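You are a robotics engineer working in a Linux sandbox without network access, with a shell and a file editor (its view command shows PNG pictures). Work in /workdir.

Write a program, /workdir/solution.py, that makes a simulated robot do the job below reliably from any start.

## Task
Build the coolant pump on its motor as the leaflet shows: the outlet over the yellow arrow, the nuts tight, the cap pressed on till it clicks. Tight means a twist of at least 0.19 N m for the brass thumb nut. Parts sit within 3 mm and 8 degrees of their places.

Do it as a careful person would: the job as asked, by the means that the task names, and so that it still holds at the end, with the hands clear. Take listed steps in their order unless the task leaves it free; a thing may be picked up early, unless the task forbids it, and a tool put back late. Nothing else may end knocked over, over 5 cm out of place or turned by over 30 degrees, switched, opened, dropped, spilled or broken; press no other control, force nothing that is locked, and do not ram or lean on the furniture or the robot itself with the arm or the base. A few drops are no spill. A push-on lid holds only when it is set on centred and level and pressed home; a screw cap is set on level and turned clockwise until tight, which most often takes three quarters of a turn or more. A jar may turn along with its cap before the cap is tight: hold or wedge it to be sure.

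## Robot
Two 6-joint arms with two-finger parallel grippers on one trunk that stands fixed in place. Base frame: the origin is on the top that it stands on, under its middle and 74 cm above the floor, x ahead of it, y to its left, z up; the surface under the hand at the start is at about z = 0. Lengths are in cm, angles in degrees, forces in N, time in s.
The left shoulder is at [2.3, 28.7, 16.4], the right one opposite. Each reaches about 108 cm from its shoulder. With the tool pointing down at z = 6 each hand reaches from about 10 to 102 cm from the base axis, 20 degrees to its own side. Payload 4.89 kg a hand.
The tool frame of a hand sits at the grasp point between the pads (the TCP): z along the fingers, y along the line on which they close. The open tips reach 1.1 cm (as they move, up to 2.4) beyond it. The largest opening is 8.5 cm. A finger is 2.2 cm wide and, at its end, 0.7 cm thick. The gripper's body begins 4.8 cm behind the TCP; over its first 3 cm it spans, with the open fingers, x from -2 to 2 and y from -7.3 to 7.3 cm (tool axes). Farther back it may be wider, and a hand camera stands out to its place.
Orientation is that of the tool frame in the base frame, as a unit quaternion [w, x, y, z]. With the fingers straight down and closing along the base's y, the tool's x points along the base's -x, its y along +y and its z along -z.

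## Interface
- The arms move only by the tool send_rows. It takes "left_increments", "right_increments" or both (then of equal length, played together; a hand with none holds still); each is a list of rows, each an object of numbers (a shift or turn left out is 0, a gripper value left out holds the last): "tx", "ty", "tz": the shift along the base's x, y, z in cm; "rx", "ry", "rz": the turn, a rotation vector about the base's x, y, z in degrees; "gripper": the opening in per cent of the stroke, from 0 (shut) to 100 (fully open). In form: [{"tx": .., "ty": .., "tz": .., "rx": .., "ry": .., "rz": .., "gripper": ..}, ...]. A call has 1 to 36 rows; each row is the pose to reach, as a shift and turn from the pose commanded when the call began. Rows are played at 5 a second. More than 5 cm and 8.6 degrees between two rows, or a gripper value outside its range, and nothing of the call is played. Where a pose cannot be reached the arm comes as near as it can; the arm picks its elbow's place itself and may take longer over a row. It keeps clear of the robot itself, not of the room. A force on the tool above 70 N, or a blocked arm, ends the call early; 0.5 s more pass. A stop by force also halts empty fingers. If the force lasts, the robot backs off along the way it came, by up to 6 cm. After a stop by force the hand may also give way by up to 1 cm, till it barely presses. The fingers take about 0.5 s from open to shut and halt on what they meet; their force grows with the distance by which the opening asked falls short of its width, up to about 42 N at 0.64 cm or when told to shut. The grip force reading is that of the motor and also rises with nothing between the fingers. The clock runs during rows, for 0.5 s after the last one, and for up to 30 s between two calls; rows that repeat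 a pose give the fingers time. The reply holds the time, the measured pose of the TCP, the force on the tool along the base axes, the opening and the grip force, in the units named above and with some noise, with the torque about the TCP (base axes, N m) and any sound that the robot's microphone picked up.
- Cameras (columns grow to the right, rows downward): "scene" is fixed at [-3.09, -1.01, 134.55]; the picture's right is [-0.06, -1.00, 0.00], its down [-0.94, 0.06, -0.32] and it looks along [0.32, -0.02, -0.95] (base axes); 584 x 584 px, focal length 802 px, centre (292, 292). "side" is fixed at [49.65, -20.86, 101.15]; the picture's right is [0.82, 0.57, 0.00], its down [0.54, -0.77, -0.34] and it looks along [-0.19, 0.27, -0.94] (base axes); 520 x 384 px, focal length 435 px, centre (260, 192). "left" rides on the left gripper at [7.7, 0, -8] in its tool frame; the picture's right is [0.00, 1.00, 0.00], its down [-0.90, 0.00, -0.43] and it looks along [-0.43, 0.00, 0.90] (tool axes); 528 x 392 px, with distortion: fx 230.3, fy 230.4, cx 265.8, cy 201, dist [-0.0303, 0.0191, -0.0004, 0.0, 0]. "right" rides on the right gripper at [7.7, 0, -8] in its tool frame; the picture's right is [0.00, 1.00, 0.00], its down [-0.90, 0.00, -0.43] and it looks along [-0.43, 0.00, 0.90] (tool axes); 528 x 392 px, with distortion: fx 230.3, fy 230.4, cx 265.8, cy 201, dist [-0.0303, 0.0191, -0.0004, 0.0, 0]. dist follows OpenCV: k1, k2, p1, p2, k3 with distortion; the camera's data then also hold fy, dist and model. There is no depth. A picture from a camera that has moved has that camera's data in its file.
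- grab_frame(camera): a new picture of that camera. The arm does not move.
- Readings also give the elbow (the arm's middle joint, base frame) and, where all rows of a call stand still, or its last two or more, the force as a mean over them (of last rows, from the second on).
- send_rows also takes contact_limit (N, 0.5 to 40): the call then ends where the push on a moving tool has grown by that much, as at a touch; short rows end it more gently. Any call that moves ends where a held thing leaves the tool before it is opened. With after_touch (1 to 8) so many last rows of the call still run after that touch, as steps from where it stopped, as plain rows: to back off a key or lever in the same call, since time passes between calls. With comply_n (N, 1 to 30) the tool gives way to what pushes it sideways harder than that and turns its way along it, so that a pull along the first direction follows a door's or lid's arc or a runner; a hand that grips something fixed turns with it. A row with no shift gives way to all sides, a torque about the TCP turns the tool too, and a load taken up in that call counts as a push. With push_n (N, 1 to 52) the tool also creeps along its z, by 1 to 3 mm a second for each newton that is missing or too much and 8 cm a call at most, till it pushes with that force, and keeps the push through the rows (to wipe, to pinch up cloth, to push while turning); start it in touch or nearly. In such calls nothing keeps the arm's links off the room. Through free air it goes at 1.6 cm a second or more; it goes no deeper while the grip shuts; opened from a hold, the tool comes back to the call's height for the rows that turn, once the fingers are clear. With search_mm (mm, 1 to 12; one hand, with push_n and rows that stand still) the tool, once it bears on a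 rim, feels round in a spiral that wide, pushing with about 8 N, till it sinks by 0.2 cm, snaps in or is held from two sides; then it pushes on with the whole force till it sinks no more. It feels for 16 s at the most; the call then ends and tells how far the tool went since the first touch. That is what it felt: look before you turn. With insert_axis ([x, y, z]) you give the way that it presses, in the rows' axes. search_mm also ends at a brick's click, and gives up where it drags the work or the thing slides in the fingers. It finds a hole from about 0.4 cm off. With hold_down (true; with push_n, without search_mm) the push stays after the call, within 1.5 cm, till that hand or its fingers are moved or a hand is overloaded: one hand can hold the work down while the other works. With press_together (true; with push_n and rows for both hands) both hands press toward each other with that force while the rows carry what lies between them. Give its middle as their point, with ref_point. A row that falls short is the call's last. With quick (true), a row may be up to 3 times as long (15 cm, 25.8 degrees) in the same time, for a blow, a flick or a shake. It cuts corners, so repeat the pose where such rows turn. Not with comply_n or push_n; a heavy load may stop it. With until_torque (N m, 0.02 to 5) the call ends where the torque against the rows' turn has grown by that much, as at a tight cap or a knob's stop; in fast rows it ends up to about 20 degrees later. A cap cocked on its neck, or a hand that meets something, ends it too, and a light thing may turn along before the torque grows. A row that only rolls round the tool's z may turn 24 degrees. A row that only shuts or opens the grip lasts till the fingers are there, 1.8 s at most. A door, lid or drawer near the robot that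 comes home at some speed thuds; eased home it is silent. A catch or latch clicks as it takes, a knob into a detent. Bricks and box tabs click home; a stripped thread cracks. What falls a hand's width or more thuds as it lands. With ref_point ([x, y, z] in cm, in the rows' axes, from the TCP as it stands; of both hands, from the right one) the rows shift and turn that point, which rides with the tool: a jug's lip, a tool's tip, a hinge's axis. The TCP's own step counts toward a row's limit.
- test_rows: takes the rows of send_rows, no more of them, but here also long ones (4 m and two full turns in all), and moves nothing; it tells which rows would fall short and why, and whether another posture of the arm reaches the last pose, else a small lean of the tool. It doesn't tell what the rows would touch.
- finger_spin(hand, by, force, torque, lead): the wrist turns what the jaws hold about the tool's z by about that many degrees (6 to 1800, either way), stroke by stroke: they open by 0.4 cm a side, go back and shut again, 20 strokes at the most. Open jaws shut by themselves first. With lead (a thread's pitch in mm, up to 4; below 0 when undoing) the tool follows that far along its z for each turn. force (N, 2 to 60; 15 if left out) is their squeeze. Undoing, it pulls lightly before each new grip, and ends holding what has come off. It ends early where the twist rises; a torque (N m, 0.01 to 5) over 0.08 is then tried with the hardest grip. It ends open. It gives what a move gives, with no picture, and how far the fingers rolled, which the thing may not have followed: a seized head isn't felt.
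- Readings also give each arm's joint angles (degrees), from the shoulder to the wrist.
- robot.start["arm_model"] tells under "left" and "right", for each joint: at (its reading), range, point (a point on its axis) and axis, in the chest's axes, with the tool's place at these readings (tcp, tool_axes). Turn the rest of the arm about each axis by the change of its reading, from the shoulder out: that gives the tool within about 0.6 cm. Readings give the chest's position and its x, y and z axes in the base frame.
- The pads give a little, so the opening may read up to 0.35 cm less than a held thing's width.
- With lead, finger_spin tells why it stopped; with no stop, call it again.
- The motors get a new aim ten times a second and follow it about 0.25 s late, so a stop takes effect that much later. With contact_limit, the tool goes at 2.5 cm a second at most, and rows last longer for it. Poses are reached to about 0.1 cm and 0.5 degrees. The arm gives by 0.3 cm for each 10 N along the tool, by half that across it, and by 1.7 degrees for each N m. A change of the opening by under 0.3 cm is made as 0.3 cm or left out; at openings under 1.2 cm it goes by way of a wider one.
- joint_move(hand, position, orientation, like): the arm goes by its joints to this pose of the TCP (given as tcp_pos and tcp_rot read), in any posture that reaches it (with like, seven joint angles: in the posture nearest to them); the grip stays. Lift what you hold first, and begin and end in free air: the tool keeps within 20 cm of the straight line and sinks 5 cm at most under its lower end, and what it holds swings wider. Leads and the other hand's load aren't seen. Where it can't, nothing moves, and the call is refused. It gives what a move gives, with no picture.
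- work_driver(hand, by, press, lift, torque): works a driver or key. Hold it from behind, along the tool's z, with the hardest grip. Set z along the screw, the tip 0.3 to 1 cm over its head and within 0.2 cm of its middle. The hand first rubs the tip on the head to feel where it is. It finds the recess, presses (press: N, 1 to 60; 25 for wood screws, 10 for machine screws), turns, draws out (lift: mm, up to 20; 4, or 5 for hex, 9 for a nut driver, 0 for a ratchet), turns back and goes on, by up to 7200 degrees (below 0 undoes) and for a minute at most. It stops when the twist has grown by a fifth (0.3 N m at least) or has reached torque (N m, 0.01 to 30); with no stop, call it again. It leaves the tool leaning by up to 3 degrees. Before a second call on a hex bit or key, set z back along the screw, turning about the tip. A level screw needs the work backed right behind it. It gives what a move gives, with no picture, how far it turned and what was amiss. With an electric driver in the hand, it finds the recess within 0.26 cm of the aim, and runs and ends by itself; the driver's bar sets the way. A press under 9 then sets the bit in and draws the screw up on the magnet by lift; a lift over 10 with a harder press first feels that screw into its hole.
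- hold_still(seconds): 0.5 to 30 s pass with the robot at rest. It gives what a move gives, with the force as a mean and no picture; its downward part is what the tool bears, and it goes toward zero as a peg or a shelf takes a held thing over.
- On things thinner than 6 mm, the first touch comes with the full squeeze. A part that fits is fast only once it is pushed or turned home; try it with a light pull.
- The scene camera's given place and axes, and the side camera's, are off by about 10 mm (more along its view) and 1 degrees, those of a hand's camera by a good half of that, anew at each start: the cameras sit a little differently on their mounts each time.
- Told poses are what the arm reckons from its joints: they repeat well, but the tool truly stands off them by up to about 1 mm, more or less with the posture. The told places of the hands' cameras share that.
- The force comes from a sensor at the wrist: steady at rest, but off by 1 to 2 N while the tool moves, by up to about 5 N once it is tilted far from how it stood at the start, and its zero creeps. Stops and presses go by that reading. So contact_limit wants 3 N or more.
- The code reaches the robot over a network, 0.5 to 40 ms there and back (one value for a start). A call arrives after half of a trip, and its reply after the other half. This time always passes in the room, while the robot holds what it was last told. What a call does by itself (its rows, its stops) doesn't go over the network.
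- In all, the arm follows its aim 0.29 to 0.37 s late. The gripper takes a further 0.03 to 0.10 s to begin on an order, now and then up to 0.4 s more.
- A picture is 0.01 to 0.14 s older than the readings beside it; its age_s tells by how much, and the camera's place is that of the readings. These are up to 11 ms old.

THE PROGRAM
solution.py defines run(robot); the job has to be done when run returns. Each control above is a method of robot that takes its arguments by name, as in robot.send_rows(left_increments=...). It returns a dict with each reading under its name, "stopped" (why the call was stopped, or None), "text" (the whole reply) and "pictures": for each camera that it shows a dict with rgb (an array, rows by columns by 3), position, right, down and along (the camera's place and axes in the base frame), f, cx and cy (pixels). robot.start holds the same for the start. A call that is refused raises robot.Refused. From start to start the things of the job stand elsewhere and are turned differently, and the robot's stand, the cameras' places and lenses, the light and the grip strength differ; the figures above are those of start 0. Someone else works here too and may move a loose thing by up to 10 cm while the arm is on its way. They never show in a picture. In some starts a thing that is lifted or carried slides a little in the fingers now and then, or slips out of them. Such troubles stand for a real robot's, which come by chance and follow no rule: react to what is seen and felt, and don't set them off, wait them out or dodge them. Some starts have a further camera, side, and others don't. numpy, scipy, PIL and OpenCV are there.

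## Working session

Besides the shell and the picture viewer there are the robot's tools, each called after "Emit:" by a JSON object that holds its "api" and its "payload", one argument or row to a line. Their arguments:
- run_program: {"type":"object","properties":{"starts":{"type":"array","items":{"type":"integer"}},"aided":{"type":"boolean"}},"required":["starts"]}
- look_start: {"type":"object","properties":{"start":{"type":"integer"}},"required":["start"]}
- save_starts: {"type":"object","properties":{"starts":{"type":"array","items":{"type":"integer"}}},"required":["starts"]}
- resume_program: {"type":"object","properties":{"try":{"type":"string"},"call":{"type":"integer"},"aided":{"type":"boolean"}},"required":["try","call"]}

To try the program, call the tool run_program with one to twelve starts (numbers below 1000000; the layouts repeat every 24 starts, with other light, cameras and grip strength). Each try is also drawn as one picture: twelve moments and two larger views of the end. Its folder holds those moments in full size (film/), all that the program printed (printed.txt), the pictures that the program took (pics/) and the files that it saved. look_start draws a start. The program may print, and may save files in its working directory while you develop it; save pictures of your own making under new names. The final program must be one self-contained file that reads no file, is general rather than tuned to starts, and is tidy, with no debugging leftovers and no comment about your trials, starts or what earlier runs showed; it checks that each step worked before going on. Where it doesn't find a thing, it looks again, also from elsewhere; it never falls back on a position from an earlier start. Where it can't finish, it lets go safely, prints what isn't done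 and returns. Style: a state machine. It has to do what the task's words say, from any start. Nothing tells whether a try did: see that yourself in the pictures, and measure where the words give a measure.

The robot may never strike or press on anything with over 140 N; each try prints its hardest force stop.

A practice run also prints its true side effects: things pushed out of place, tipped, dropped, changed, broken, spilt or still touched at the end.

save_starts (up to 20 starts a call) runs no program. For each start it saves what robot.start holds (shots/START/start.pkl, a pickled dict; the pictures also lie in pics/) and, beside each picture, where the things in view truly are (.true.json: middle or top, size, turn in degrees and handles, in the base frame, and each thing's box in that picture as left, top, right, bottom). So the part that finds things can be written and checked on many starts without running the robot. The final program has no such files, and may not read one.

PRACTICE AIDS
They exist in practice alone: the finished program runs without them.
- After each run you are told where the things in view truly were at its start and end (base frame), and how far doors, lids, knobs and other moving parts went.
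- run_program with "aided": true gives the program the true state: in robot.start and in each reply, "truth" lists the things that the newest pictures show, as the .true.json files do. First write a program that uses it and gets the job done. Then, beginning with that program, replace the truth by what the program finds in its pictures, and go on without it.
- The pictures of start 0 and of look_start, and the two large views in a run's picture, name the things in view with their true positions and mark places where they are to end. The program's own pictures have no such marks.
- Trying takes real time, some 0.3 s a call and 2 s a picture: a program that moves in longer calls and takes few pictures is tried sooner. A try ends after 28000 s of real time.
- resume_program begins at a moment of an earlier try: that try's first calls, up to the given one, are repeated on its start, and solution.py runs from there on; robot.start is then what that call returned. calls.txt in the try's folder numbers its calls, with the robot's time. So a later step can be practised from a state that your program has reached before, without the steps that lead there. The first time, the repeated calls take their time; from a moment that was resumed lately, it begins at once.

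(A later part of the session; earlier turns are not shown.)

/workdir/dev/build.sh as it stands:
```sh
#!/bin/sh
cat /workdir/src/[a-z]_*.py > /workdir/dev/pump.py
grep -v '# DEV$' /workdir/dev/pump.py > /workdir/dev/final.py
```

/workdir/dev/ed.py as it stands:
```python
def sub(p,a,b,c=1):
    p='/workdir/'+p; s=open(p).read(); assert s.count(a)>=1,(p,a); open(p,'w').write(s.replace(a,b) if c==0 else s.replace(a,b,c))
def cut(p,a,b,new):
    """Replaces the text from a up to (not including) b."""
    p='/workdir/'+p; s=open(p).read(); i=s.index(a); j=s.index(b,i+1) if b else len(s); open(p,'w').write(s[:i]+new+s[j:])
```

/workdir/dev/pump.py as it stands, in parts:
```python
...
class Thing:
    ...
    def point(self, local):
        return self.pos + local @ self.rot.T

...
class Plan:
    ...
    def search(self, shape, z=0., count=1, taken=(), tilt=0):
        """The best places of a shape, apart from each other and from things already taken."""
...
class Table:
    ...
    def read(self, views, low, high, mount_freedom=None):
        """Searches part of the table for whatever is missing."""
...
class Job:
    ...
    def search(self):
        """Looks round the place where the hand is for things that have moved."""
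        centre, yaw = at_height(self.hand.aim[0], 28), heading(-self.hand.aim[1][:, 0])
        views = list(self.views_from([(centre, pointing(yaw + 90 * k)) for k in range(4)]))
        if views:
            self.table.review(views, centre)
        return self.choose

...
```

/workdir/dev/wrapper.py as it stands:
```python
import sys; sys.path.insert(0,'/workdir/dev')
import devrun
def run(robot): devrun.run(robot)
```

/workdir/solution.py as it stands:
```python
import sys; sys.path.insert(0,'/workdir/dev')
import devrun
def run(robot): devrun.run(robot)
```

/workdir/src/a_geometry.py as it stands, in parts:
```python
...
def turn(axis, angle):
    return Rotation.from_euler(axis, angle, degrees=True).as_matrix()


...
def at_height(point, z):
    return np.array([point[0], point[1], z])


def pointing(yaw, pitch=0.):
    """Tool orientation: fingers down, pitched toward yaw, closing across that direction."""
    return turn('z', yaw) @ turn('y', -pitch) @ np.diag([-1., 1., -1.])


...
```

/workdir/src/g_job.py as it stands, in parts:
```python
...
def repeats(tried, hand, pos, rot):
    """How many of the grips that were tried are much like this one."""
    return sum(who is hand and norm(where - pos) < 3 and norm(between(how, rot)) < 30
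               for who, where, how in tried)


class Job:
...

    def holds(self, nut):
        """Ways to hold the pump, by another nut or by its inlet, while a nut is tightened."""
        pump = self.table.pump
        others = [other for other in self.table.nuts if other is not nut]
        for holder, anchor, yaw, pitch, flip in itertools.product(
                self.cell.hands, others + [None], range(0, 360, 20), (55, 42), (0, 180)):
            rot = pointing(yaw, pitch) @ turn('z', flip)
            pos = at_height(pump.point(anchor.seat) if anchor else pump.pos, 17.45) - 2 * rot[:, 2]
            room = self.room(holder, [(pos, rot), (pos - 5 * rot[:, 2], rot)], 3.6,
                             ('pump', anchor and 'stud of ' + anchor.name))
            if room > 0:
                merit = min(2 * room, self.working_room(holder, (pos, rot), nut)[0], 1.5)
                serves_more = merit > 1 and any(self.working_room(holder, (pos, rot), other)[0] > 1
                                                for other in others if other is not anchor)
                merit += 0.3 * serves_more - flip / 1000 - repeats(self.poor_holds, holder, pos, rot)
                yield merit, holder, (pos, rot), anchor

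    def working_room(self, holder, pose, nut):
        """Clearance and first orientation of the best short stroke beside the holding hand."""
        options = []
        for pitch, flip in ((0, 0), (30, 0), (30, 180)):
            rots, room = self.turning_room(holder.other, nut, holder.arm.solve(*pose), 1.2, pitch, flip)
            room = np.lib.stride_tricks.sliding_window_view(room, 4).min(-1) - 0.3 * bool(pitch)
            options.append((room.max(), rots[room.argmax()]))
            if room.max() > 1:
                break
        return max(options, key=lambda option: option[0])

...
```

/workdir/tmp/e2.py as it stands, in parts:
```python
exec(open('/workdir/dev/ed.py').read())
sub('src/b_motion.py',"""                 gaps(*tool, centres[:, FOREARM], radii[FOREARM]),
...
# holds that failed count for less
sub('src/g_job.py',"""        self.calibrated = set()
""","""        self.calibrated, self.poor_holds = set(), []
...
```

```bash
cd /workdir; cat > tmp/e3.py <<'EOF'
exec(open('/workdir/dev/ed.py').read())
cut('src/g_job.py',"    def holds(self, nut):","    def working_room(",'''    def holds(self, nut):
        """Ways to hold the pump, by another nut or by its inlet, while a nut is tightened.

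        They end with one that leaves room to spare for this nut and for a further one.
        """
        pump = self.table.pump
        others = [other for other in self.table.nuts if other is not nut]
        for pitch, holder, anchor, yaw, flip in itertools.product(
                (55, 42, 70, 25), (self.hand.other, self.hand), others + [None], range(0, 360, 20),
                (0, 180)):
            rot = pointing(yaw, pitch) @ turn('z', flip)
            pos = at_height(pump.point(anchor.seat) if anchor else pump.pos, 17.45) - 2 * rot[:, 2]
            room = self.room(holder, [(pos, rot), (pos - 5 * rot[:, 2], rot)], 3.6,
                             ('pump', anchor and 'stud of ' + anchor.name))
            if room > 0:
                merit = min(2 * room, self.working_room(holder, (pos, rot), nut)[0], 1.5)
                serves_more = merit > 1 and any(self.working_room(holder, (pos, rot), other)[0] > 1
                                                for other in others if other is not anchor)
                merit += 0.3 * serves_more - repeats(self.poor_holds, holder, pos, rot)
                yield merit, holder, (pos, rot), anchor
                if merit > 1.75:
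                    return

''')
EOF
python3 tmp/e3.py; sh dev/build.sh; grep -h 'note hold' runs/032_*/log.txt | awk '{print $8,$9,$10,$11}' | sort | uniq -c; time python3 tmp/dry.py 0/1 21 20 10
```

```text
      4 -0.18 thumb nut 1
      2 -0.18 thumb nut 2
      1 1.30 thumb nut 3
      2 1.36 thumb nut 3
      2 1.37 thumb nut 3
      1 1.39 thumb nut 3
      1 1.40 thumb nut 3
      2 1.42 thumb nut 3
      1 1.50 thumb nut 2
      1 1.76 thumb nut 1
      2 1.76 thumb nut 3
      5 1.80 thumb nut 1
      6 1.80 thumb nut 2
      4 1.80 thumb nut 3
21 2 2 2 2 2 2 2 2 2 2 | span 22 23 23 hold 1.7/28 0.6/2 1.4/9 | 2 2
20 2 2 2 2 2 2 2 2 2 2 | span 23 22 23 hold 1.5/62 1.5/68 1.5/94 | 2 1
10 2 2 2 2 2 2 2 2 2 2 | span 22 23 22 hold 1.8/3 1.8/1 1.8/6 | 2 2
real	1m5.436s
user	1m5.580s
sys	0m0.048s
```

```bash
cd /workdir; python3 - <<'EOF'
exec(open('/workdir/dev/ed.py').read())
sub('src/g_job.py',"""                (55, 42, 70, 25), (self.hand.other, self.hand), others + [None], range(0, 360, 20),
                (0, 180)):""","""                (55, 42, 25), (self.hand.other, self.hand), others + [None], range(0, 360, 20), (0, 180)):""")
EOF
sh dev/build.sh; grep -l 'note hold thumb nut . -0.18' runs/032_*/log.txt; grep 'note hold\|note tight' runs/032_start44/log.txt | cut -c1-70; grep -h 'note tight' runs/032_*/log.txt | awk '{print $8,$9}' | sort | uniq -c; grep -h -B1 -A3 "push_n" runs/032_start4[12]/log.txt | cut -c1-190; grep -h 'note seat' runs/032_*/log.txt | tr -d '[]' | awk '{r=sqrt($5*$5+$6*$6); if(r>m)m=r; if($7>a)a=$7; if($7<b)b=$7} END{print m,a,b}'; grep -h 'note seal' runs/032_*/log.txt | cut -c12-
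```

```text
runs/032_start44/log.txt
 404  606.1   note hold thumb nut 1 -0.18 thumb nut 2
 425  636.4   note tight thumb nut 1 1 0
 429  643.9   note hold thumb nut 2 -0.18 thumb nut 1
 458  693.5   note tight thumb nut 2 3 0
 465  701.8   note hold thumb nut 3 -0.18 thumb nut 1
 488  738.4   note tight thumb nut 3 3 0
 496  746.1   note hold thumb nut 1 -0.18 thumb nut 2
 519  781.7   note tight thumb nut 1 1 0
 523  789.7   note hold thumb nut 2 -0.18 thumb nut 1
 554  820.0   note hold thumb nut 2 -0.18 thumb nut 1
 577  853.4   note tight thumb nut 2 1 0
     22 1 0
      1 2 0
      6 3 0
      4 4 0
      2 5 0
      1 6 0
      1 7 0
 599  870.8    > l 3 {'tz': -0.66} {'contact_limit': 6.0} [30.16 -15.86 21.74] F [0.70 -0.20 0.00] Tz 0.02 w 0.00 g 33.60 
 600  872.5    > l 5 {} {'push_n': 12} [30.14 -15.86 21.51] F [0.10 0.40 12.00] Tz 0.00 w 0.00 g 31.50 
 601  874.2    > l 5 {} {'push_n': 20} [30.15 -15.86 21.48] F [0.40 -0.10 19.70] Tz 0.01 w 0.00 g 31.90 
 602  875.9    > l 5 {} {'push_n': 30} [30.14 -15.85 21.38] F [-2.80 5.20 31.50] Tz 0.00 w 0.00 g 31.50  heard: snap
 603  877.6    > l 5 {'tz': 4.11}  [30.08 -15.76 24.16] F [0.40 -0.10 -1.00] Tz -0.02 w 0.00 g 33.70 
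 603  877.6 STATE choose cap left real 2321
 603  877.6 STATE finish cap left real 2321
--
 614  878.6    > l 3 {'tz': -0.76} {'contact_limit': 6.0} [26.16 -7.44 21.55] F [0.70 0.00 0.40] Tz -0.03 w 0.00 g 17.10 
 615  880.2    > l 5 {} {'push_n': 12} [26.21 -7.45 21.50] F [-0.90 -0.30 12.00] Tz -0.03 w 0.00 g 11.70 
 616  881.8    > l 5 {} {'push_n': 20} [26.18 -7.49 21.49] F [-1.70 3.10 19.00] Tz -0.03 w 0.00 g 11.40 
 617  883.4    > l 5 {} {'push_n': 30} [26.18 -7.46 21.37] F [-2.90 5.80 30.70] Tz -0.03 w 0.00 g 11.60  heard: snap
 618  885.0    > l 5 {'tz': 4.1}  [26.13 -7.40 24.18] F [0.60 0.00 -0.10] Tz -0.05 w 0.00 g 17.60 
 618  885.0 STATE choose cap left real 2364
 618  885.0 STATE finish cap left real 2364
0.08 0.13 -0.13
   note seal [-0.07 0.02 13.08] 0.67
   note seal [-0.01 -0.02 13.09] 0.94
   note seal [-0.02 -0.05 13.04] 0.38
   note seal [-0.03 0.03 13.09] 1.52
   note seal [-0.08 0.00 13.07] 1.21
   note seal [-0.03 0.06 13.05] 1.61
   note seal [-0.03 0.03 13.07] 0.13
   note seal [0.02 0.02 13.07] 0.78
```

```bash
cd /workdir; cp dev/final.py solution.py; mkdir -p tmp/src_033; cp src/* tmp/src_033/; awk 'length>105' solution.py | wc -l
```

```text
1
```

Emit:
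{"api": "run_program", "payload": {
  "starts": [69,68]
}}

```text
start 69: the program ran to its end; ended at 945 s after 641 calls; force stops 0; side effects: none; picture: runs/033_start69/film.png
truly, at the start (base frame, cm): pump motor middle [20.4, -32.5, 8.9], turned -131.0 degrees; white rear casing middle [41.8, -9.8, 2.1], turned -138.0 degrees; ceramic spindle middle [41.8, 23.7, 3.4], turned -90.0 degrees; carbon thrust ring middle [39.8, 19.2, 1.7], turned -90.0 degrees; carbon thrust ring middle [44.0, 19.2, 1.7], turned -90.0 degrees; green impeller middle [18.2, 24.0, 1.5], turned 155.0 degrees; red casing seal middle [41.8, 12.7, 1.6], turned -90.0 degrees; black front casing middle [15.4, 1.9, 2.3], turned 90.0 degrees; brass inlet strainer middle [26.9, 28.1, 1.1], turned -52.0 degrees; brass thumb nut middle [33.2, 5.8, 0.8], turned -84.0 degrees; brass thumb nut middle [35.7, -27.1, 0.8], turned 132.0 degrees; brass thumb nut middle [34.5, -9.3, 0.8], turned 103.0 degrees; orange inlet cap middle [27.7, -4.9, 0.9], turned -82.0 degrees; pump leaflet middle [67.7, 0.0, 13.3], turned -96.0 degrees; pump parts board middle [41.8, 19.7, 1.1], turned -90.0 degrees
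truly, at the end (base frame, cm): pump motor middle [20.2, -32.6, 8.9], turned -138.0 degrees; white rear casing middle [19.4, -32.5, 11.5], turned -125.0 degrees; carbon thrust ring middle [19.4, -32.6, 14.4], turned -10.0 degrees; carbon thrust ring middle [19.4, -32.6, 10.9], turned -148.0 degrees; green impeller middle [19.4, -32.5, 12.7], turned 89.0 degrees; red casing seal middle [19.4, -32.5, 13.3], turned 176.0 degrees; black front casing middle [19.7, -33.8, 15.8], turned -138.0 degrees; brass inlet strainer middle [19.4, -32.6, 17.7], turned -129.0 degrees; brass thumb nut middle [15.0, -33.6, 16.8], turned -135.0 degrees; brass thumb nut middle [22.4, -35.9, 16.8], turned 69.0 degrees; brass thumb nut middle [20.8, -28.3, 16.8], turned 67.0 degrees; orange inlet cap middle [19.4, -32.6, 18.2], turned -128.0 degrees
Setback: stopped in row 9 (left hand): the held thing left the tool; the commanded pose is now the measured one.
The pump is built.

start 68: the program ran to its end; ended at 1016 s after 705 calls; force stops 0; side effects: none; picture: runs/033_start68/film.png
truly, at the start (base frame, cm): pump motor middle [30.1, 14.8, 8.9], turned -135.0 degrees; white rear casing middle [38.7, 38.8, 2.1], turned 53.0 degrees; ceramic spindle middle [49.0, 34.3, 3.4], turned -133.0 degrees; carbon thrust ring middle [44.5, 32.4, 1.7], turned -133.0 degrees; carbon thrust ring middle [47.5, 29.5, 1.7], turned -133.0 degrees; green impeller middle [46.2, 48.6, 1.5], turned -177.0 degrees; red casing seal middle [41.5, 26.3, 1.6], turned -133.0 degrees; black front casing middle [8.1, 17.2, 2.3], turned 38.0 degrees; brass inlet strainer middle [39.3, 10.1, 1.1], turned -160.0 degrees; brass thumb nut middle [25.5, -0.6, 0.8], turned 26.0 degrees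; brass thumb nut middle [21.2, -7.4, 0.8], turned -120.0 degrees; brass thumb nut middle [13.5, 10.4, 0.8], turned 52.0 degrees; orange inlet cap middle [9.0, -4.2, 0.9], turned -138.0 degrees; pump leaflet middle [53.3, 0.4, 13.3], turned -142.0 degrees; pump parts board middle [46.3, 31.4, 1.1], turned -133.0 degrees
truly, at the end (base frame, cm): pump motor middle [30.0, 14.9, 8.9], turned -137.0 degrees; white rear casing middle [29.2, 14.9, 11.5], turned -54.0 degrees; ceramic spindle middle [29.3, 14.9, 12.7], turned -169.0 degrees; green impeller middle [29.3, 15.0, 12.7], turned 57.0 degrees; red casing seal middle [29.2, 14.9, 13.3], turned 177.0 degrees; black front casing middle [29.5, 13.6, 15.8], turned -137.0 degrees; brass inlet strainer middle [29.2, 14.8, 17.7], turned -150.0 degrees; brass thumb nut middle [24.9, 13.8, 16.8], turned 30.0 degrees; brass thumb nut middle [32.3, 11.5, 16.8], turned -146.0 degrees; brass thumb nut middle [30.5, 19.1, 16.8], turned 70.0 degrees; orange inlet cap middle [29.2, 14.8, 18.2], turned -21.0 degrees; pump leaflet middle [53.3, 0.4, 13.3], turned -142.0 degrees; pump parts board middle [46.3, 31.4, 1.1], turned -133.0 degrees
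Setback: the rear casing is not between the fingers.
The pump is built.
```

View /workdir/runs/033_start69/film.png

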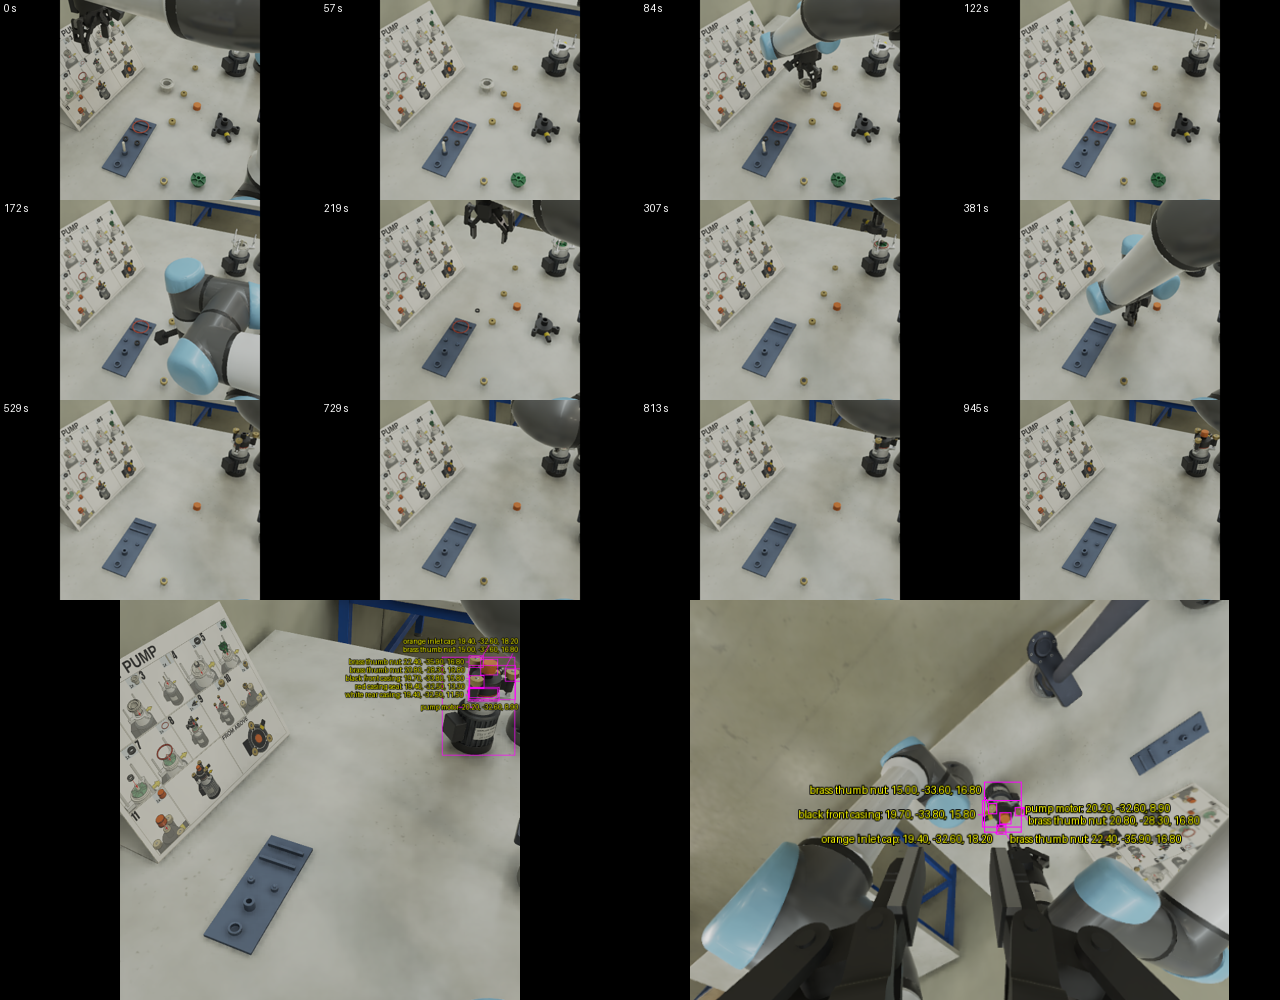

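```bash
cd /workdir; ls runs/033_start68 runs/033_start68/pics | head -60 | tr '\n' ' '; grep -h 'fit REAR 1v' runs/032_*/log.txt runs/029_*/log.txt | awk '{printf "%s ", $7} END{print ""}'; grep -h -A1 'fit REAR 1v' runs/032_start44/log.txt | head -8 | cut -c1-150
```

```text
runs/033_start68: calls.txt film film.png pics printed.txt solution.py  runs/033_start68/pics: 000_left.json 000_left.png 000_right.json 000_right.png 000_scene.json 000_scene.png 000_side.json 000_side.png 008_left.json 008_left.png 013_left.json 013_left.png 017_left.json 017_left.png 022_left.json 022_left.png 026_left.json 026_left.png 032_right.json 032_right.png 037_right.json 037_right.png 041_right.json 041_right.png 046_right.json 046_right.png 050_right.json 050_right.png 058_left.json 058_left.png 063_left.json 063_left.png 067_left.json 067_left.png 072_left.json 072_left.png 077_left.json 077_left.png 082_left.json 082_left.png 085_left.json 085_left.png 090_left.json 090_left.png 094_left.json 094_left.png 099_left.json 099_left.png 103_left.json 103_left.png 108_left.json 0.48 0.48 0.39 0.34 0.39 0.39 0.50 0.49 0.48 0.37 0.37 0.46 0.42 0.55 0.53 0.54 0.39 0.40 0.38 0.42 0.48 0.48 0.48 0.31 0.41 0.43 0.46 0.54 0.53 0.53 0.43 0.39 0.42 0.47 0.54 0.42 0.42 0.40 0.38 0.41 0.43 0.52 0.40 0.39 0.30 0.36 0.42 0.44 0.44 0.45 0.45 0.32 0.34 0.37 0.38 0.51 0.43 0.43 0.33 0.38 0.39 0.44 0.43 0.52 0.53 0.41 0.45 0.42 0.45 0.54 0.38 0.38 0.26 0.45 0.41 0.43 0.48 0.51 0.51 0.50 0.41 0.49 0.51 0.55 0.50 0.50 0.43 0.36 0.42 0.44 0.52 0.50 0.50 0.02 0.04 0.04 0.04 0.05 0.48 0.48 0.39 0.34 0.40 0.45 0.52 0.42 0.42 0.39 0.43 0.47 0.47 0.52 0.53 0.53 0.45 0.44 0.42 0.48 0.51 
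  70   88.0   fit REAR 1v q 0.53 [38.69 38.71 0.00] moved [0.01 -0.09 0.00] yaw 0.00 tilt 0.00 true 38.70 38.80 z[0.0, 4.1] yaw 53 tilt 0
  70   88.0   colour REAR 0.98
  70   88.0   fit REAR 1v q 0.53 [38.69 38.71 0.00] moved [-0.09 0.11 0.00] yaw 0.00 tilt 0.00 true 38.70 38.80 z[0.0, 4.1] yaw 53 tilt 0
  70   88.0   colour REAR 0.98
--
  73   91.9   fit REAR 1v q 0.43 [38.69 38.72 0.00] moved [0.00 0.01 0.00] yaw 0.00 tilt 0.00 true 38.70 38.80 z[0.0, 4.1] yaw 53 tilt 0
  73   91.9   colour REAR 0.75
--
```

```bash
cd /workdir; python3 -c "
import cv2,numpy as np
d='runs/033_start68/pics/'
ims=[cv2.imread(d+n+'_left.png') for n in ('082','085')]
cv2.imwrite('tmp/o.png',np.hstack(ims))"; grep -h -A1 'fit REAR 1v q 0.[0-3]' runs/032_*/log.txt runs/029_*/log.txt | grep colour | awk '{printf "%s ", $5}'
```

```text
0.99 0.93 0.68 0.51 0.94 0.55 0.96 0.76 0.99 0.99 0.81 0.94 0.77 
```

View /workdir/tmp/o.png

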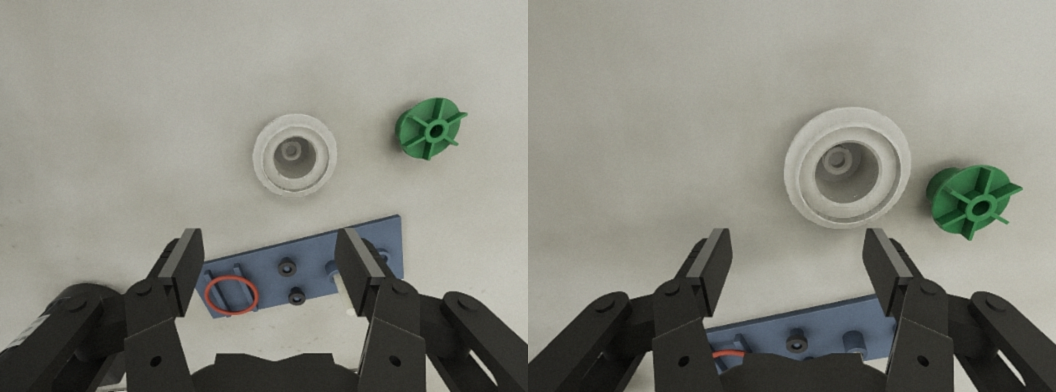

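```bash
cd /workdir; cp solution.py tmp/final_033.py; cp dev/wrapper.py solution.py
```

```text
(no output)
```

Emit:
{"api": "run_program", "payload": {
  "starts": [48,49,50,51,52,53,54,55],
  "aided": true
}}

```text
start 48: the program ran to its end; ended at 1038 s after 731 calls; force stops 0; side effects: none; picture: runs/034_start48/film.png
truly, at the start (base frame, cm): pump motor middle [44.3, -22.5, 8.9], turned -116.0 degrees; white rear casing middle [36.2, -8.8, 2.1], turned -138.0 degrees; ceramic spindle middle [30.8, 26.5, 3.4], turned -68.0 degrees; carbon thrust ring middle [30.6, 21.6, 1.7], turned -68.0 degrees; carbon thrust ring middle [34.5, 23.2, 1.7], turned -68.0 degrees; green impeller middle [27.5, -1.5, 1.5], turned 87.0 degrees; red casing seal middle [34.9, 16.3, 1.6], turned -68.0 degrees; black front casing middle [20.2, -16.2, 2.3], turned -163.0 degrees; brass inlet strainer middle [23.0, 5.8, 1.1], turned -51.0 degrees; brass thumb nut middle [44.5, -6.0, 0.8], turned -74.0 degrees; brass thumb nut middle [31.7, -21.7, 0.8], turned 28.0 degrees; brass thumb nut middle [21.8, -29.4, 0.8], turned -66.0 degrees; orange inlet cap middle [44.9, 0.2, 0.9], turned -149.0 degrees; pump leaflet middle [67.5, 0.9, 13.3], turned -97.0 degrees; pump parts board middle [32.3, 22.8, 1.1], turned -68.0 degrees
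truly, at the end (base frame, cm): pump motor middle [44.3, -22.4, 8.9], turned -115.0 degrees; white rear casing middle [43.6, -22.8, 11.5], turned -132.0 degrees; ceramic spindle middle [43.6, -22.9, 12.7], turned -96.0 degrees; carbon thrust ring middle [43.6, -22.9, 14.4], turned -71.0 degrees; carbon thrust ring middle [43.7, -22.9, 10.9], turned -142.0 degrees; green impeller middle [43.6, -22.9, 12.7], turned 51.0 degrees; red casing seal middle [43.6, -22.8, 13.3], turned -76.0 degrees; black front casing middle [44.4, -23.8, 15.8], turned -115.0 degrees; brass inlet strainer middle [43.7, -22.7, 17.7], turned 178.0 degrees; brass thumb nut middle [47.7, -24.7, 16.8], turned 54.0 degrees; brass thumb nut middle [39.9, -25.3, 16.8], turned 29.0 degrees; brass thumb nut middle [43.2, -18.3, 16.8], turned -49.0 degrees; orange inlet cap middle [43.7, -22.7, 18.2], turned -143.0 degrees; pump leaflet middle [67.5, 0.9, 13.3], turned -97.0 degrees
Setback: stopped in row 4 (right hand): the held thing left the tool; the commanded pose is now the measured one.
Setback: the thumb nut 1 is not gripped as planned.
The pump is built.

start 49: the program ran to its end; ended at 828 s after 591 calls; force stops 0; side effects: none; picture: runs/034_start49/film.png
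truly, at the start (base frame, cm): pump motor middle [23.5, 12.5, 8.9], turned -93.0 degrees; white rear casing middle [22.5, 31.5, 2.1], turned 32.0 degrees; ceramic spindle middle [40.9, 38.3, 3.4], turned -87.0 degrees; carbon thrust ring middle [39.1, 33.7, 1.7], turned -87.0 degrees; carbon thrust ring middle [43.3, 33.9, 1.7], turned -87.0 degrees; green impeller middle [20.4, 45.6, 1.5], turned 177.0 degrees; red casing seal middle [41.4, 27.3, 1.6], turned -87.0 degrees; black front casing middle [23.2, -17.9, 2.3], turned 113.0 degrees; brass inlet strainer middle [51.4, 22.5, 1.1], turned 172.0 degrees; brass thumb nut middle [31.7, 20.2, 0.8], turned 177.0 degrees; brass thumb nut middle [40.8, -20.6, 0.8], turned -53.0 degrees; brass thumb nut middle [24.2, 1.1, 0.8], turned 121.0 degrees; orange inlet cap middle [39.7, 2.0, 0.9], turned 56.0 degrees; pump leaflet middle [69.6, 7.0, 13.3], turned -94.0 degrees; pump parts board middle [41.1, 34.3, 1.1], turned -87.0 degrees
truly, at the end (base frame, cm): pump motor middle [23.5, 12.5, 8.9], turned -96.0 degrees; white rear casing middle [22.9, 11.9, 11.5], turned -35.0 degrees; ceramic spindle middle [22.8, 11.9, 12.7], turned -99.0 degrees; carbon thrust ring middle [22.8, 11.9, 14.4], turned -55.0 degrees; carbon thrust ring middle [22.9, 11.9, 10.9], turned -61.0 degrees; green impeller middle [22.8, 11.9, 12.7], turned -164.0 degrees; red casing seal middle [22.9, 11.9, 13.3], turned -52.0 degrees; black front casing middle [24.0, 11.2, 15.8], turned -96.0 degrees; brass inlet strainer middle [22.9, 12.0, 17.7], turned -165.0 degrees; brass thumb nut middle [20.3, 8.3, 16.8], turned 163.0 degrees; brass thumb nut middle [27.4, 11.4, 16.8], turned -52.0 degrees; brass thumb nut middle [21.1, 16.0,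 16.8], turned 124.0 degrees; orange inlet cap middle [22.9, 12.0, 18.2], turned 82.0 degrees; pump parts board middle [41.1, 34.3, 1.1], turned -87.0 degrees
Setback: the left arm fell short.
The pump is built.

start 50: the program ran to its end; ended at 845 s after 611 calls; force stops 0; side effects: none; picture: runs/034_start50/film.png
truly, at the start (base frame, cm): pump motor middle [18.7, 8.9, 8.9], turned -19.0 degrees; white rear casing middle [23.1, 39.5, 2.1], turned 3.0 degrees; ceramic spindle middle [33.0, 30.5, 3.4], turned -91.0 degrees; carbon thrust ring middle [30.9, 26.0, 1.7], turned -91.0 degrees; carbon thrust ring middle [35.1, 26.0, 1.7], turned -91.0 degrees; green impeller middle [23.2, 29.4, 1.5], turned -63.0 degrees; red casing seal middle [32.9, 19.5, 1.6], turned -91.0 degrees; black front casing middle [37.6, -14.3, 2.3], turned 79.0 degrees; brass inlet strainer middle [45.5, 23.6, 1.1], turned -72.0 degrees; brass thumb nut middle [45.6, -29.9, 0.8], turned 76.0 degrees; brass thumb nut middle [14.3, -16.2, 0.8], turned 161.0 degrees; brass thumb nut middle [32.2, 4.4, 0.8], turned -179.0 degrees; orange inlet cap middle [19.9, -23.8, 0.9], turned -117.0 degrees; pump leaflet middle [61.6, 6.4, 13.3], turned -87.0 degrees; pump parts board middle [32.9, 26.5, 1.1], turned -91.0 degrees
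truly, at the end (base frame, cm): pump motor middle [18.6, 8.8, 8.9], turned -18.0 degrees; white rear casing middle [19.0, 8.1, 11.5], turned 15.0 degrees; red casing seal middle [19.0, 8.1, 13.3], turned -77.0 degrees; black front casing middle [20.0, 9.0, 15.8], turned -19.0 degrees; brass inlet strainer middle [19.0, 8.1, 17.7], turned -151.0 degrees; brass thumb nut middle [20.4, 12.4, 16.8], turned 76.0 degrees; brass thumb nut middle [22.0, 4.8, 16.8], turned 173.0 degrees; brass thumb nut middle [14.6, 7.2, 16.8], turned -156.0 degrees; orange inlet cap middle [19.0, 8.2, 18.2], turned 165.0 degrees; pump parts board middle [32.9, 26.5, 1.1], turned -91.0 degrees
The pump is built.

start 51: the program ran to its end; ended at 887 s after 601 calls; force stops 0; side effects: none; picture: runs/034_start51/film.png
truly, at the start (base frame, cm): pump motor middle [29.1, 15.6, 8.9], turned 78.0 degrees; white rear casing middle [8.4, 28.3, 2.1], turned 88.0 degrees; ceramic spindle middle [36.1, 43.1, 3.4], turned -87.0 degrees; carbon thrust ring middle [34.3, 38.5, 1.7], turned -87.0 degrees; carbon thrust ring middle [38.5, 38.7, 1.7], turned -87.0 degrees; green impeller middle [27.6, 43.7, 1.5], turned -109.0 degrees; red casing seal middle [36.6, 32.1, 1.6], turned -87.0 degrees; black front casing middle [9.5, -13.3, 2.3], turned -166.0 degrees; brass inlet strainer middle [41.4, 18.9, 1.1], turned 56.0 degrees; brass thumb nut middle [29.4, 4.9, 0.8], turned 108.0 degrees; brass thumb nut middle [48.7, 3.7, 0.8], turned 47.0 degrees; brass thumb nut middle [47.0, -13.5, 0.8], turned -51.0 degrees; orange inlet cap middle [33.9, -21.7, 0.9], turned -162.0 degrees; pump leaflet middle [63.2, 4.6, 13.3], turned -93.0 degrees
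truly, at the end (base frame, cm): pump motor middle [28.8, 15.8, 8.9], turned 69.0 degrees; white rear casing middle [29.4, 16.1, 11.5], turned 67.0 degrees; ceramic spindle middle [29.4, 16.1, 12.7], turned 176.0 degrees; green impeller middle [29.3, 16.1, 12.7], turned -97.0 degrees; black front casing middle [28.7, 17.2, 15.8], turned 68.0 degrees; brass inlet strainer middle [29.5, 16.1, 17.7], turned -9.0 degrees; brass thumb nut middle [33.0, 18.9, 16.8], turned 91.0 degrees; brass thumb nut middle [30.2, 11.7, 16.8], turned 42.0 degrees; brass thumb nut middle [25.3, 17.8, 16.8], turned -61.0 degrees; orange inlet cap middle [29.5, 16.2, 18.2], turned -169.0 degrees; pump parts board middle [36.3, 39.1, 1.1], turned -87.0 degrees; pump leaflet middle [63.2, 4.6, 13.3], turned -93.0 degrees
The pump is built.

start 52: the program ran to its end; ended at 1078 s after 783 calls; force stops 0; side effects: none; picture: runs/034_start52/film.png
truly, at the start (base frame, cm): pump motor middle [34.3, -21.8, 8.9], turned 13.0 degrees; white rear casing middle [22.5, -9.2, 2.1], turned 67.0 degrees; ceramic spindle middle [14.1, 13.2, 3.4], turned -29.0 degrees; carbon thrust ring middle [17.0, 9.3, 1.7], turned -29.0 degrees; carbon thrust ring middle [19.1, 13.0, 1.7], turned -29.0 degrees; green impeller middle [-5.1, 11.3, 1.5], turned -2.0 degrees; red casing seal middle [23.7, 7.9, 1.6], turned -29.0 degrees; black front casing middle [13.8, -29.3, 2.3], turned 56.0 degrees; brass inlet strainer middle [30.0, -1.7, 1.1], turned -178.0 degrees; brass thumb nut middle [49.8, -42.7, 0.8], turned 159.0 degrees; brass thumb nut middle [8.9, -10.5, 0.8], turned -47.0 degrees; brass thumb nut middle [45.3, -12.9, 0.8], turned 64.0 degrees; orange inlet cap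 middle [59.2, -35.4, 0.9], turned -56.0 degrees; pump leaflet middle [55.3, 2.1, 13.3], turned -42.0 degrees; pump parts board middle [17.6, 11.3, 1.1], turned -29.0 degrees
truly, at the end (base frame, cm): pump motor middle [35.0, -21.7, 8.9], turned 10.0 degrees; white rear casing middle [35.7, -22.2, 11.5], turned 2.0 degrees; ceramic spindle middle [35.7, -22.2, 12.7], turned -140.0 degrees; carbon thrust ring middle [35.8, -22.1, 14.4], turned -54.0 degrees; carbon thrust ring middle [35.8, -22.2, 10.9], turned -130.0 degrees; red casing seal middle [35.7, -22.2, 13.3], turned -94.0 degrees; black front casing middle [36.1, -20.9, 15.8], turned 9.0 degrees; brass inlet strainer middle [35.6, -22.2, 17.7], turned 114.0 degrees; brass thumb nut middle [39.9, -23.7, 16.8], turned -165.0 degrees; brass thumb nut middle [34.9, -17.7, 16.8], turned -98.0 degrees; brass thumb nut middle [32.2, -25.0, 16.8], turned 40.0 degrees; orange inlet cap middle [35.6, -22.1, 18.2], turned -124.0 degrees; pump leaflet middle [55.4, 2.2, 13.3], turned -42.0 degrees
Setback: the impeller is not between the fingers.
Setback: the impeller is not made out.
Setback: stopped in row 5 (left hand): the held thing left the tool; the commanded pose is now the measured one.
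Setback: stopped in row 6 (left hand): the held thing left the tool; the commanded pose is now the measured one.
The pump is built.

start 53: the program ran to its end; ended at 833 s after 612 calls; force stops 0; side effects: none; picture: runs/034_start53/film.png
truly, at the start (base frame, cm): pump motor middle [18.6, -0.3, 8.9], turned 49.0 degrees; white rear casing middle [42.9, -13.4, 2.1], turned 122.0 degrees; ceramic spindle middle [33.0, 19.4, 3.4], turned -82.0 degrees; carbon thrust ring middle [31.7, 14.7, 1.7], turned -82.0 degrees; carbon thrust ring middle [35.8, 15.2, 1.7], turned -82.0 degrees; green impeller middle [43.9, 38.0, 1.5], turned -178.0 degrees; red casing seal middle [34.5, 8.5, 1.6], turned -82.0 degrees; black front casing middle [16.6, -17.2, 2.3], turned 91.0 degrees; brass inlet strainer middle [52.8, 25.4, 1.1], turned -39.0 degrees; brass thumb nut middle [34.9, -4.6, 0.8], turned -79.0 degrees; brass thumb nut middle [28.6, -39.2, 0.8], turned 4.0 degrees; brass thumb nut middle [41.8, 0.8, 0.8], turned -174.0 degrees; orange inlet cap middle [43.2, -24.2, 0.9], turned -29.0 degrees; pump leaflet middle [62.7, -2.8, 13.3], turned -92.0 degrees; pump parts board middle [33.6, 15.4, 1.1], turned -82.0 degrees
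truly, at the end (base frame, cm): pump motor middle [18.7, -0.2, 8.9], turned 48.0 degrees; white rear casing middle [19.4, -0.1, 11.5], turned 123.0 degrees; carbon thrust ring middle [19.3, -0.1, 14.4], turned -31.0 degrees; carbon thrust ring middle [19.3, -0.1, 10.9], turned -95.0 degrees; green impeller middle [19.3, -0.1, 12.7], turned 121.0 degrees; red casing seal middle [19.4, -0.2, 13.3], turned -118.0 degrees; black front casing middle [19.0, 1.1, 15.8], turned 48.0 degrees; brass inlet strainer middle [19.5, -0.2, 17.7], turned -25.0 degrees; brass thumb nut middle [23.7, 1.2, 16.8], turned -97.0 degrees; brass thumb nut middle [18.5, -4.5, 16.8], turned 10.0 degrees; brass thumb nut middle [16.1, 2.9, 16.8], turned 168.0 degrees; orange inlet cap middle [19.5, -0.1, 18.2], turned 47.0 degrees; pump parts board middle [33.6, 15.4, 1.1], turned -82.0 degrees
The pump is built.

start 54: the program ran to its end; ended at 922 s after 652 calls; force stops 0; side effects: none; picture: runs/034_start54/film.png
truly, at the start (base frame, cm): pump motor middle [21.4, -7.9, 8.9], turned 85.0 degrees; white rear casing middle [39.2, 45.4, 2.1], turned 36.0 degrees; ceramic spindle middle [22.3, 29.8, 3.4], turned -90.0 degrees; carbon thrust ring middle [20.3, 25.3, 1.7], turned -90.0 degrees; carbon thrust ring middle [24.5, 25.3, 1.7], turned -90.0 degrees; green impeller middle [51.3, 23.3, 1.5], turned 171.0 degrees; red casing seal middle [22.3, 18.8, 1.6], turned -90.0 degrees; black front casing middle [15.0, -22.9, 2.3], turned 18.0 degrees; brass inlet strainer middle [7.3, 4.9, 1.1], turned 50.0 degrees; brass thumb nut middle [33.5, -12.2, 0.8], turned 131.0 degrees; brass thumb nut middle [30.0, -37.1, 0.8], turned 41.0 degrees; brass thumb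 nut middle [35.0, -3.8, 0.8], turned -3.0 degrees; orange inlet cap middle [27.3, -23.5, 0.9], turned -40.0 degrees; pump leaflet middle [62.5, -5.6, 13.3], turned -88.0 degrees
truly, at the end (base frame, cm): pump motor middle [21.8, -5.9, 8.9], turned 87.0 degrees; white rear casing middle [22.4, -5.4, 11.5], turned -103.0 degrees; carbon thrust ring middle [22.4, -5.4, 14.4], turned -49.0 degrees; carbon thrust ring middle [22.4, -5.3, 10.9], turned -171.0 degrees; green impeller middle [22.4, -5.4, 12.7], turned -173.0 degrees; red casing seal middle [22.3, -5.4, 13.3], turned -107.0 degrees; black front casing middle [21.3, -4.7, 15.8], turned 87.0 degrees; brass inlet strainer middle [22.4, -5.4, 17.7], turned 51.0 degrees; brass thumb nut middle [24.8, -1.6, 16.8], turned 116.0 degrees; brass thumb nut middle [17.9, -5.1, 16.8], turned -4.0 degrees; brass thumb nut middle [24.4, -9.4, 16.8], turned -34.0 degrees; orange inlet cap middle [22.3, -5.4, 18.2], turned -46.0 degrees; pump parts board middle [22.3, 25.8, 1.1], turned -90.0 degrees
Setback: thumb nut 3 is not between the fingers.
The pump is built.

start 55: the program ran to its end; ended at 863 s after 613 calls; force stops 0; side effects: none; picture: runs/034_start55/film.png
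truly, at the start (base frame, cm): pump motor middle [20.4, -10.1, 8.9], turned 170.0 degrees; white rear casing middle [6.7, -14.2, 2.1], turned 137.0 degrees; ceramic spindle middle [7.2, 11.5, 3.4], turned -50.0 degrees; carbon thrust ring middle [8.6, 6.8, 1.7], turned -50.0 degrees; carbon thrust ring middle [11.8, 9.5, 1.7], turned -50.0 degrees; green impeller middle [9.8, 25.9, 1.5], turned -3.0 degrees; red casing seal middle [14.3, 3.1, 1.6], turned -50.0 degrees; black front casing middle [14.5, -28.9, 2.3], turned 114.0 degrees; brass inlet strainer middle [28.8, 16.9, 1.1], turned -36.0 degrees; brass thumb nut middle [56.3, -22.6, 0.8], turned 91.0 degrees; brass thumb nut middle [33.5, -20.0, 0.8], turned 2.0 degrees; brass thumb nut middle [28.8, -2.0, 0.8], turned -5.0 degrees; orange inlet cap middle [34.1, -6.7, 0.9], turned -15.0 degrees; pump leaflet middle [55.3, 0.7, 13.3], turned -47.0 degrees
truly, at the end (base frame, cm): pump motor middle [20.3, -10.1, 8.9], turned 161.0 degrees; white rear casing middle [19.9, -9.5, 11.5], turned 117.0 degrees; carbon thrust ring middle [19.9, -9.5, 14.4], turned -77.0 degrees; carbon thrust ring middle [19.8, -9.5, 10.9], turned -108.0 degrees; green impeller middle [19.8, -9.6, 12.7], turned -63.0 degrees; red casing seal middle [19.9, -9.5, 13.3], turned -36.0 degrees; black front casing middle [18.9, -10.4, 15.8], turned 161.0 degrees; brass inlet strainer middle [19.9, -9.5, 17.7], turned -82.0 degrees; brass thumb nut middle [18.4, -13.7, 16.8], turned 69.0 degrees; brass thumb nut middle [16.9, -6.1, 16.8], turned 15.0 degrees; brass thumb nut middle [24.3, -8.6, 16.8], turned -23.0 degrees; orange inlet cap middle [19.9, -9.5, 18.2], turned 40.0 degrees; pump parts board middle [9.8, 8.5, 1.1],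 turned -50.0 degrees; pump leaflet middle [55.3, 0.7, 13.3], turned -47.0 degrees
The pump is built.
```

```bash
cd /workdir; cat > tmp/sb.py <<'EOF'
import sys,re
run,k,before,after=sys.argv[1],int(sys.argv[2]),int(sys.argv[3]),int(sys.argv[4])
L=[l.rstrip() for l in open(f'/workdir/runs/{run}/log.txt') if not re.search(r' (look|colour|TEXT|search [A-Z])',l)]
i=[j for j,l in enumerate(L) if 'SETBACK' in l][k]
def sh(l):
    l=re.sub(r"[{}':]|np.float64|contact_",'',l); l=re.sub(r' +',' ',l); l=re.sub(r'^ ?(\d+) \S+',r'\1',l); l=l.replace('stopped in row','STOP').replace('0.00','0'); return l[:175]
for l in L[i-before:i+1]: print(sh(l))
for l in [l for l in L[i+1:] if re.search('IDENT|FALLEN|SETBACK|STATE (?!choose|recover)',l)][:after]: print('   ',sh(l)[:120])
EOF
python3 tmp/sb.py 034_start54 0 16 3; echo; python3 tmp/sb.py 034_start49 0 3 2; grep 'out of reach' runs/034_start49/log.txt | cut -c170-330
```

```text
361 > l 1 gripper 38.82 [23.75 -11.53 19.15] F [0.40 -0.40 0.50] Tz 0.02 w 3.33 g 0
362 > l 2 tz 4.0 [23.77 -11.24 23.08] F [0 -0.10 0] Tz -0.01 w 3.33 g 0
364 > l 21 tx -0.47, ty 2.3, tz 4.7, rx -0.17, ry 0.16, rz 152.53 [23.34 -9.00 27.82] F [0.40 0.10 1.20] Tz 0.03 w 3.33 g 0
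365 > l 20 tx 1.03, ty 4.74, tz -4.0, rx -0.11, ry 0.24, rz 154.32 [24.38 -4.30 23.75] F [0.30 0.70 1.10] Tz 0.03 w 3.33 g 0
366 > l 3 tx 0.08, ty 0.73, tz -0.61, rx 0.01, ry 0.02, rz 23.15 [24.39 -3.54 23.20] F [0.20 0.10 1.50] Tz 0.02 w 3.33 g 0
367 fit PUMP 1v q 0.26 [21.95 -7.34 0] moved [0.09 -0.11 0] yaw 116.58 tilt 0 true 22.10 -7.60 z[0.0, 17.8] yaw 115 tilt 0
368 > l 2 tx 0.01, ty -0.05, tz -2.0 [24.39 -3.54 21.22] F [0.20 -0.20 1.10] Tz 0.03 w 3.33 g 0.10
369 > l 1 tx 0.04, ty -0.05, tz -0.07 [24.48 -3.64 21.11] F [0.80 1.00 0.90] Tz 0.04 w 3.33 g 0
370 > l 1 tx -0.05, ty 0.05, tz 0.04 [24.39 -3.54 21.19] F [0.80 0.90 0.90] Tz 0.01 w 3.33 g 0
371 > l 7 tz -1.97 limit 6.0 [24.42 -3.60 19.19] F [-0.30 0.50 1.00] Tz 0.02 w 3.33 g 0
372 > l 15 tz -0.09, rz -315.0 until_torque 0.09 [24.57 -3.48 19.23] F [4.00 6.30 4.40] Tz 0.06 w 2.48 g 27.60
373 > l 15 tz 0.09, rz 315.0 [24.52 -3.64 19.19] F [3.60 0 0.20] Tz -0.03 w 3.40 g 1.20
374 > l 15 tz -0.09, rz -315.0 until_torque 0.09 [24.58 -3.56 19.30] F [7.10 2.30 6.90] Tz 0.04 w 2.48 g 28.00
375 > l 15 tz 0.09, rz 315.0 [24.43 -3.51 19.14] F [0.90 3.10 0] Tz -0.07 w 3.37 g 0.30
376 > l 15 tz -0.09, rz -315.0 until_torque 0.09 [24.41 -3.56 19.10] F [4.40 2.40 0.60] Tz -0.05 w 2.05 g 27.20 STOP 4 (left hand) the torque grew by the amount
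377 > l 0 hold_still seconds 0.5 [24.20 -3.74 19.10] F [-1.20 -3.30 0.90] Tz 0.03 w 0 g 18.20
377 SETBACK thumb nut 3 is not between the fingers | true 7.30 4.90 z[0.0, 2.1] yaw 50 tilt 0
    379 STATE search strainer left real 869
    394 STATE run_down strainer left real 881
    467 STATE tighten strainer left real 1102

491 STATE tighten strainer right real 1356
492 > l 1 gripper 42.35 [28.88 10.92 18.62] F [-0.50 1.30 -1.90] Tz 0.11 w 3.58 g 0.20
493 > l 3 tx 3.85, ty -1.4, tz 2.87 [31.19 10.09 20.38] F [-1.30 1.80 -2.60] Tz 0.14 w 3.58 g 0.10 left hand out of reach, approached as far as the arm can row 2 (row 2 the ar
493 SETBACK the left arm fell short | true 51.40 22.50 z[0.0, 2.1] yaw 172 tilt 0
    493 STATE search strainer right real 1359
    493 STATE tighten strainer right real 1359
he arm can: row 2 (row 2: the arm would meet the other arm; short by 0.3 cm and 0.0 degrees)
```

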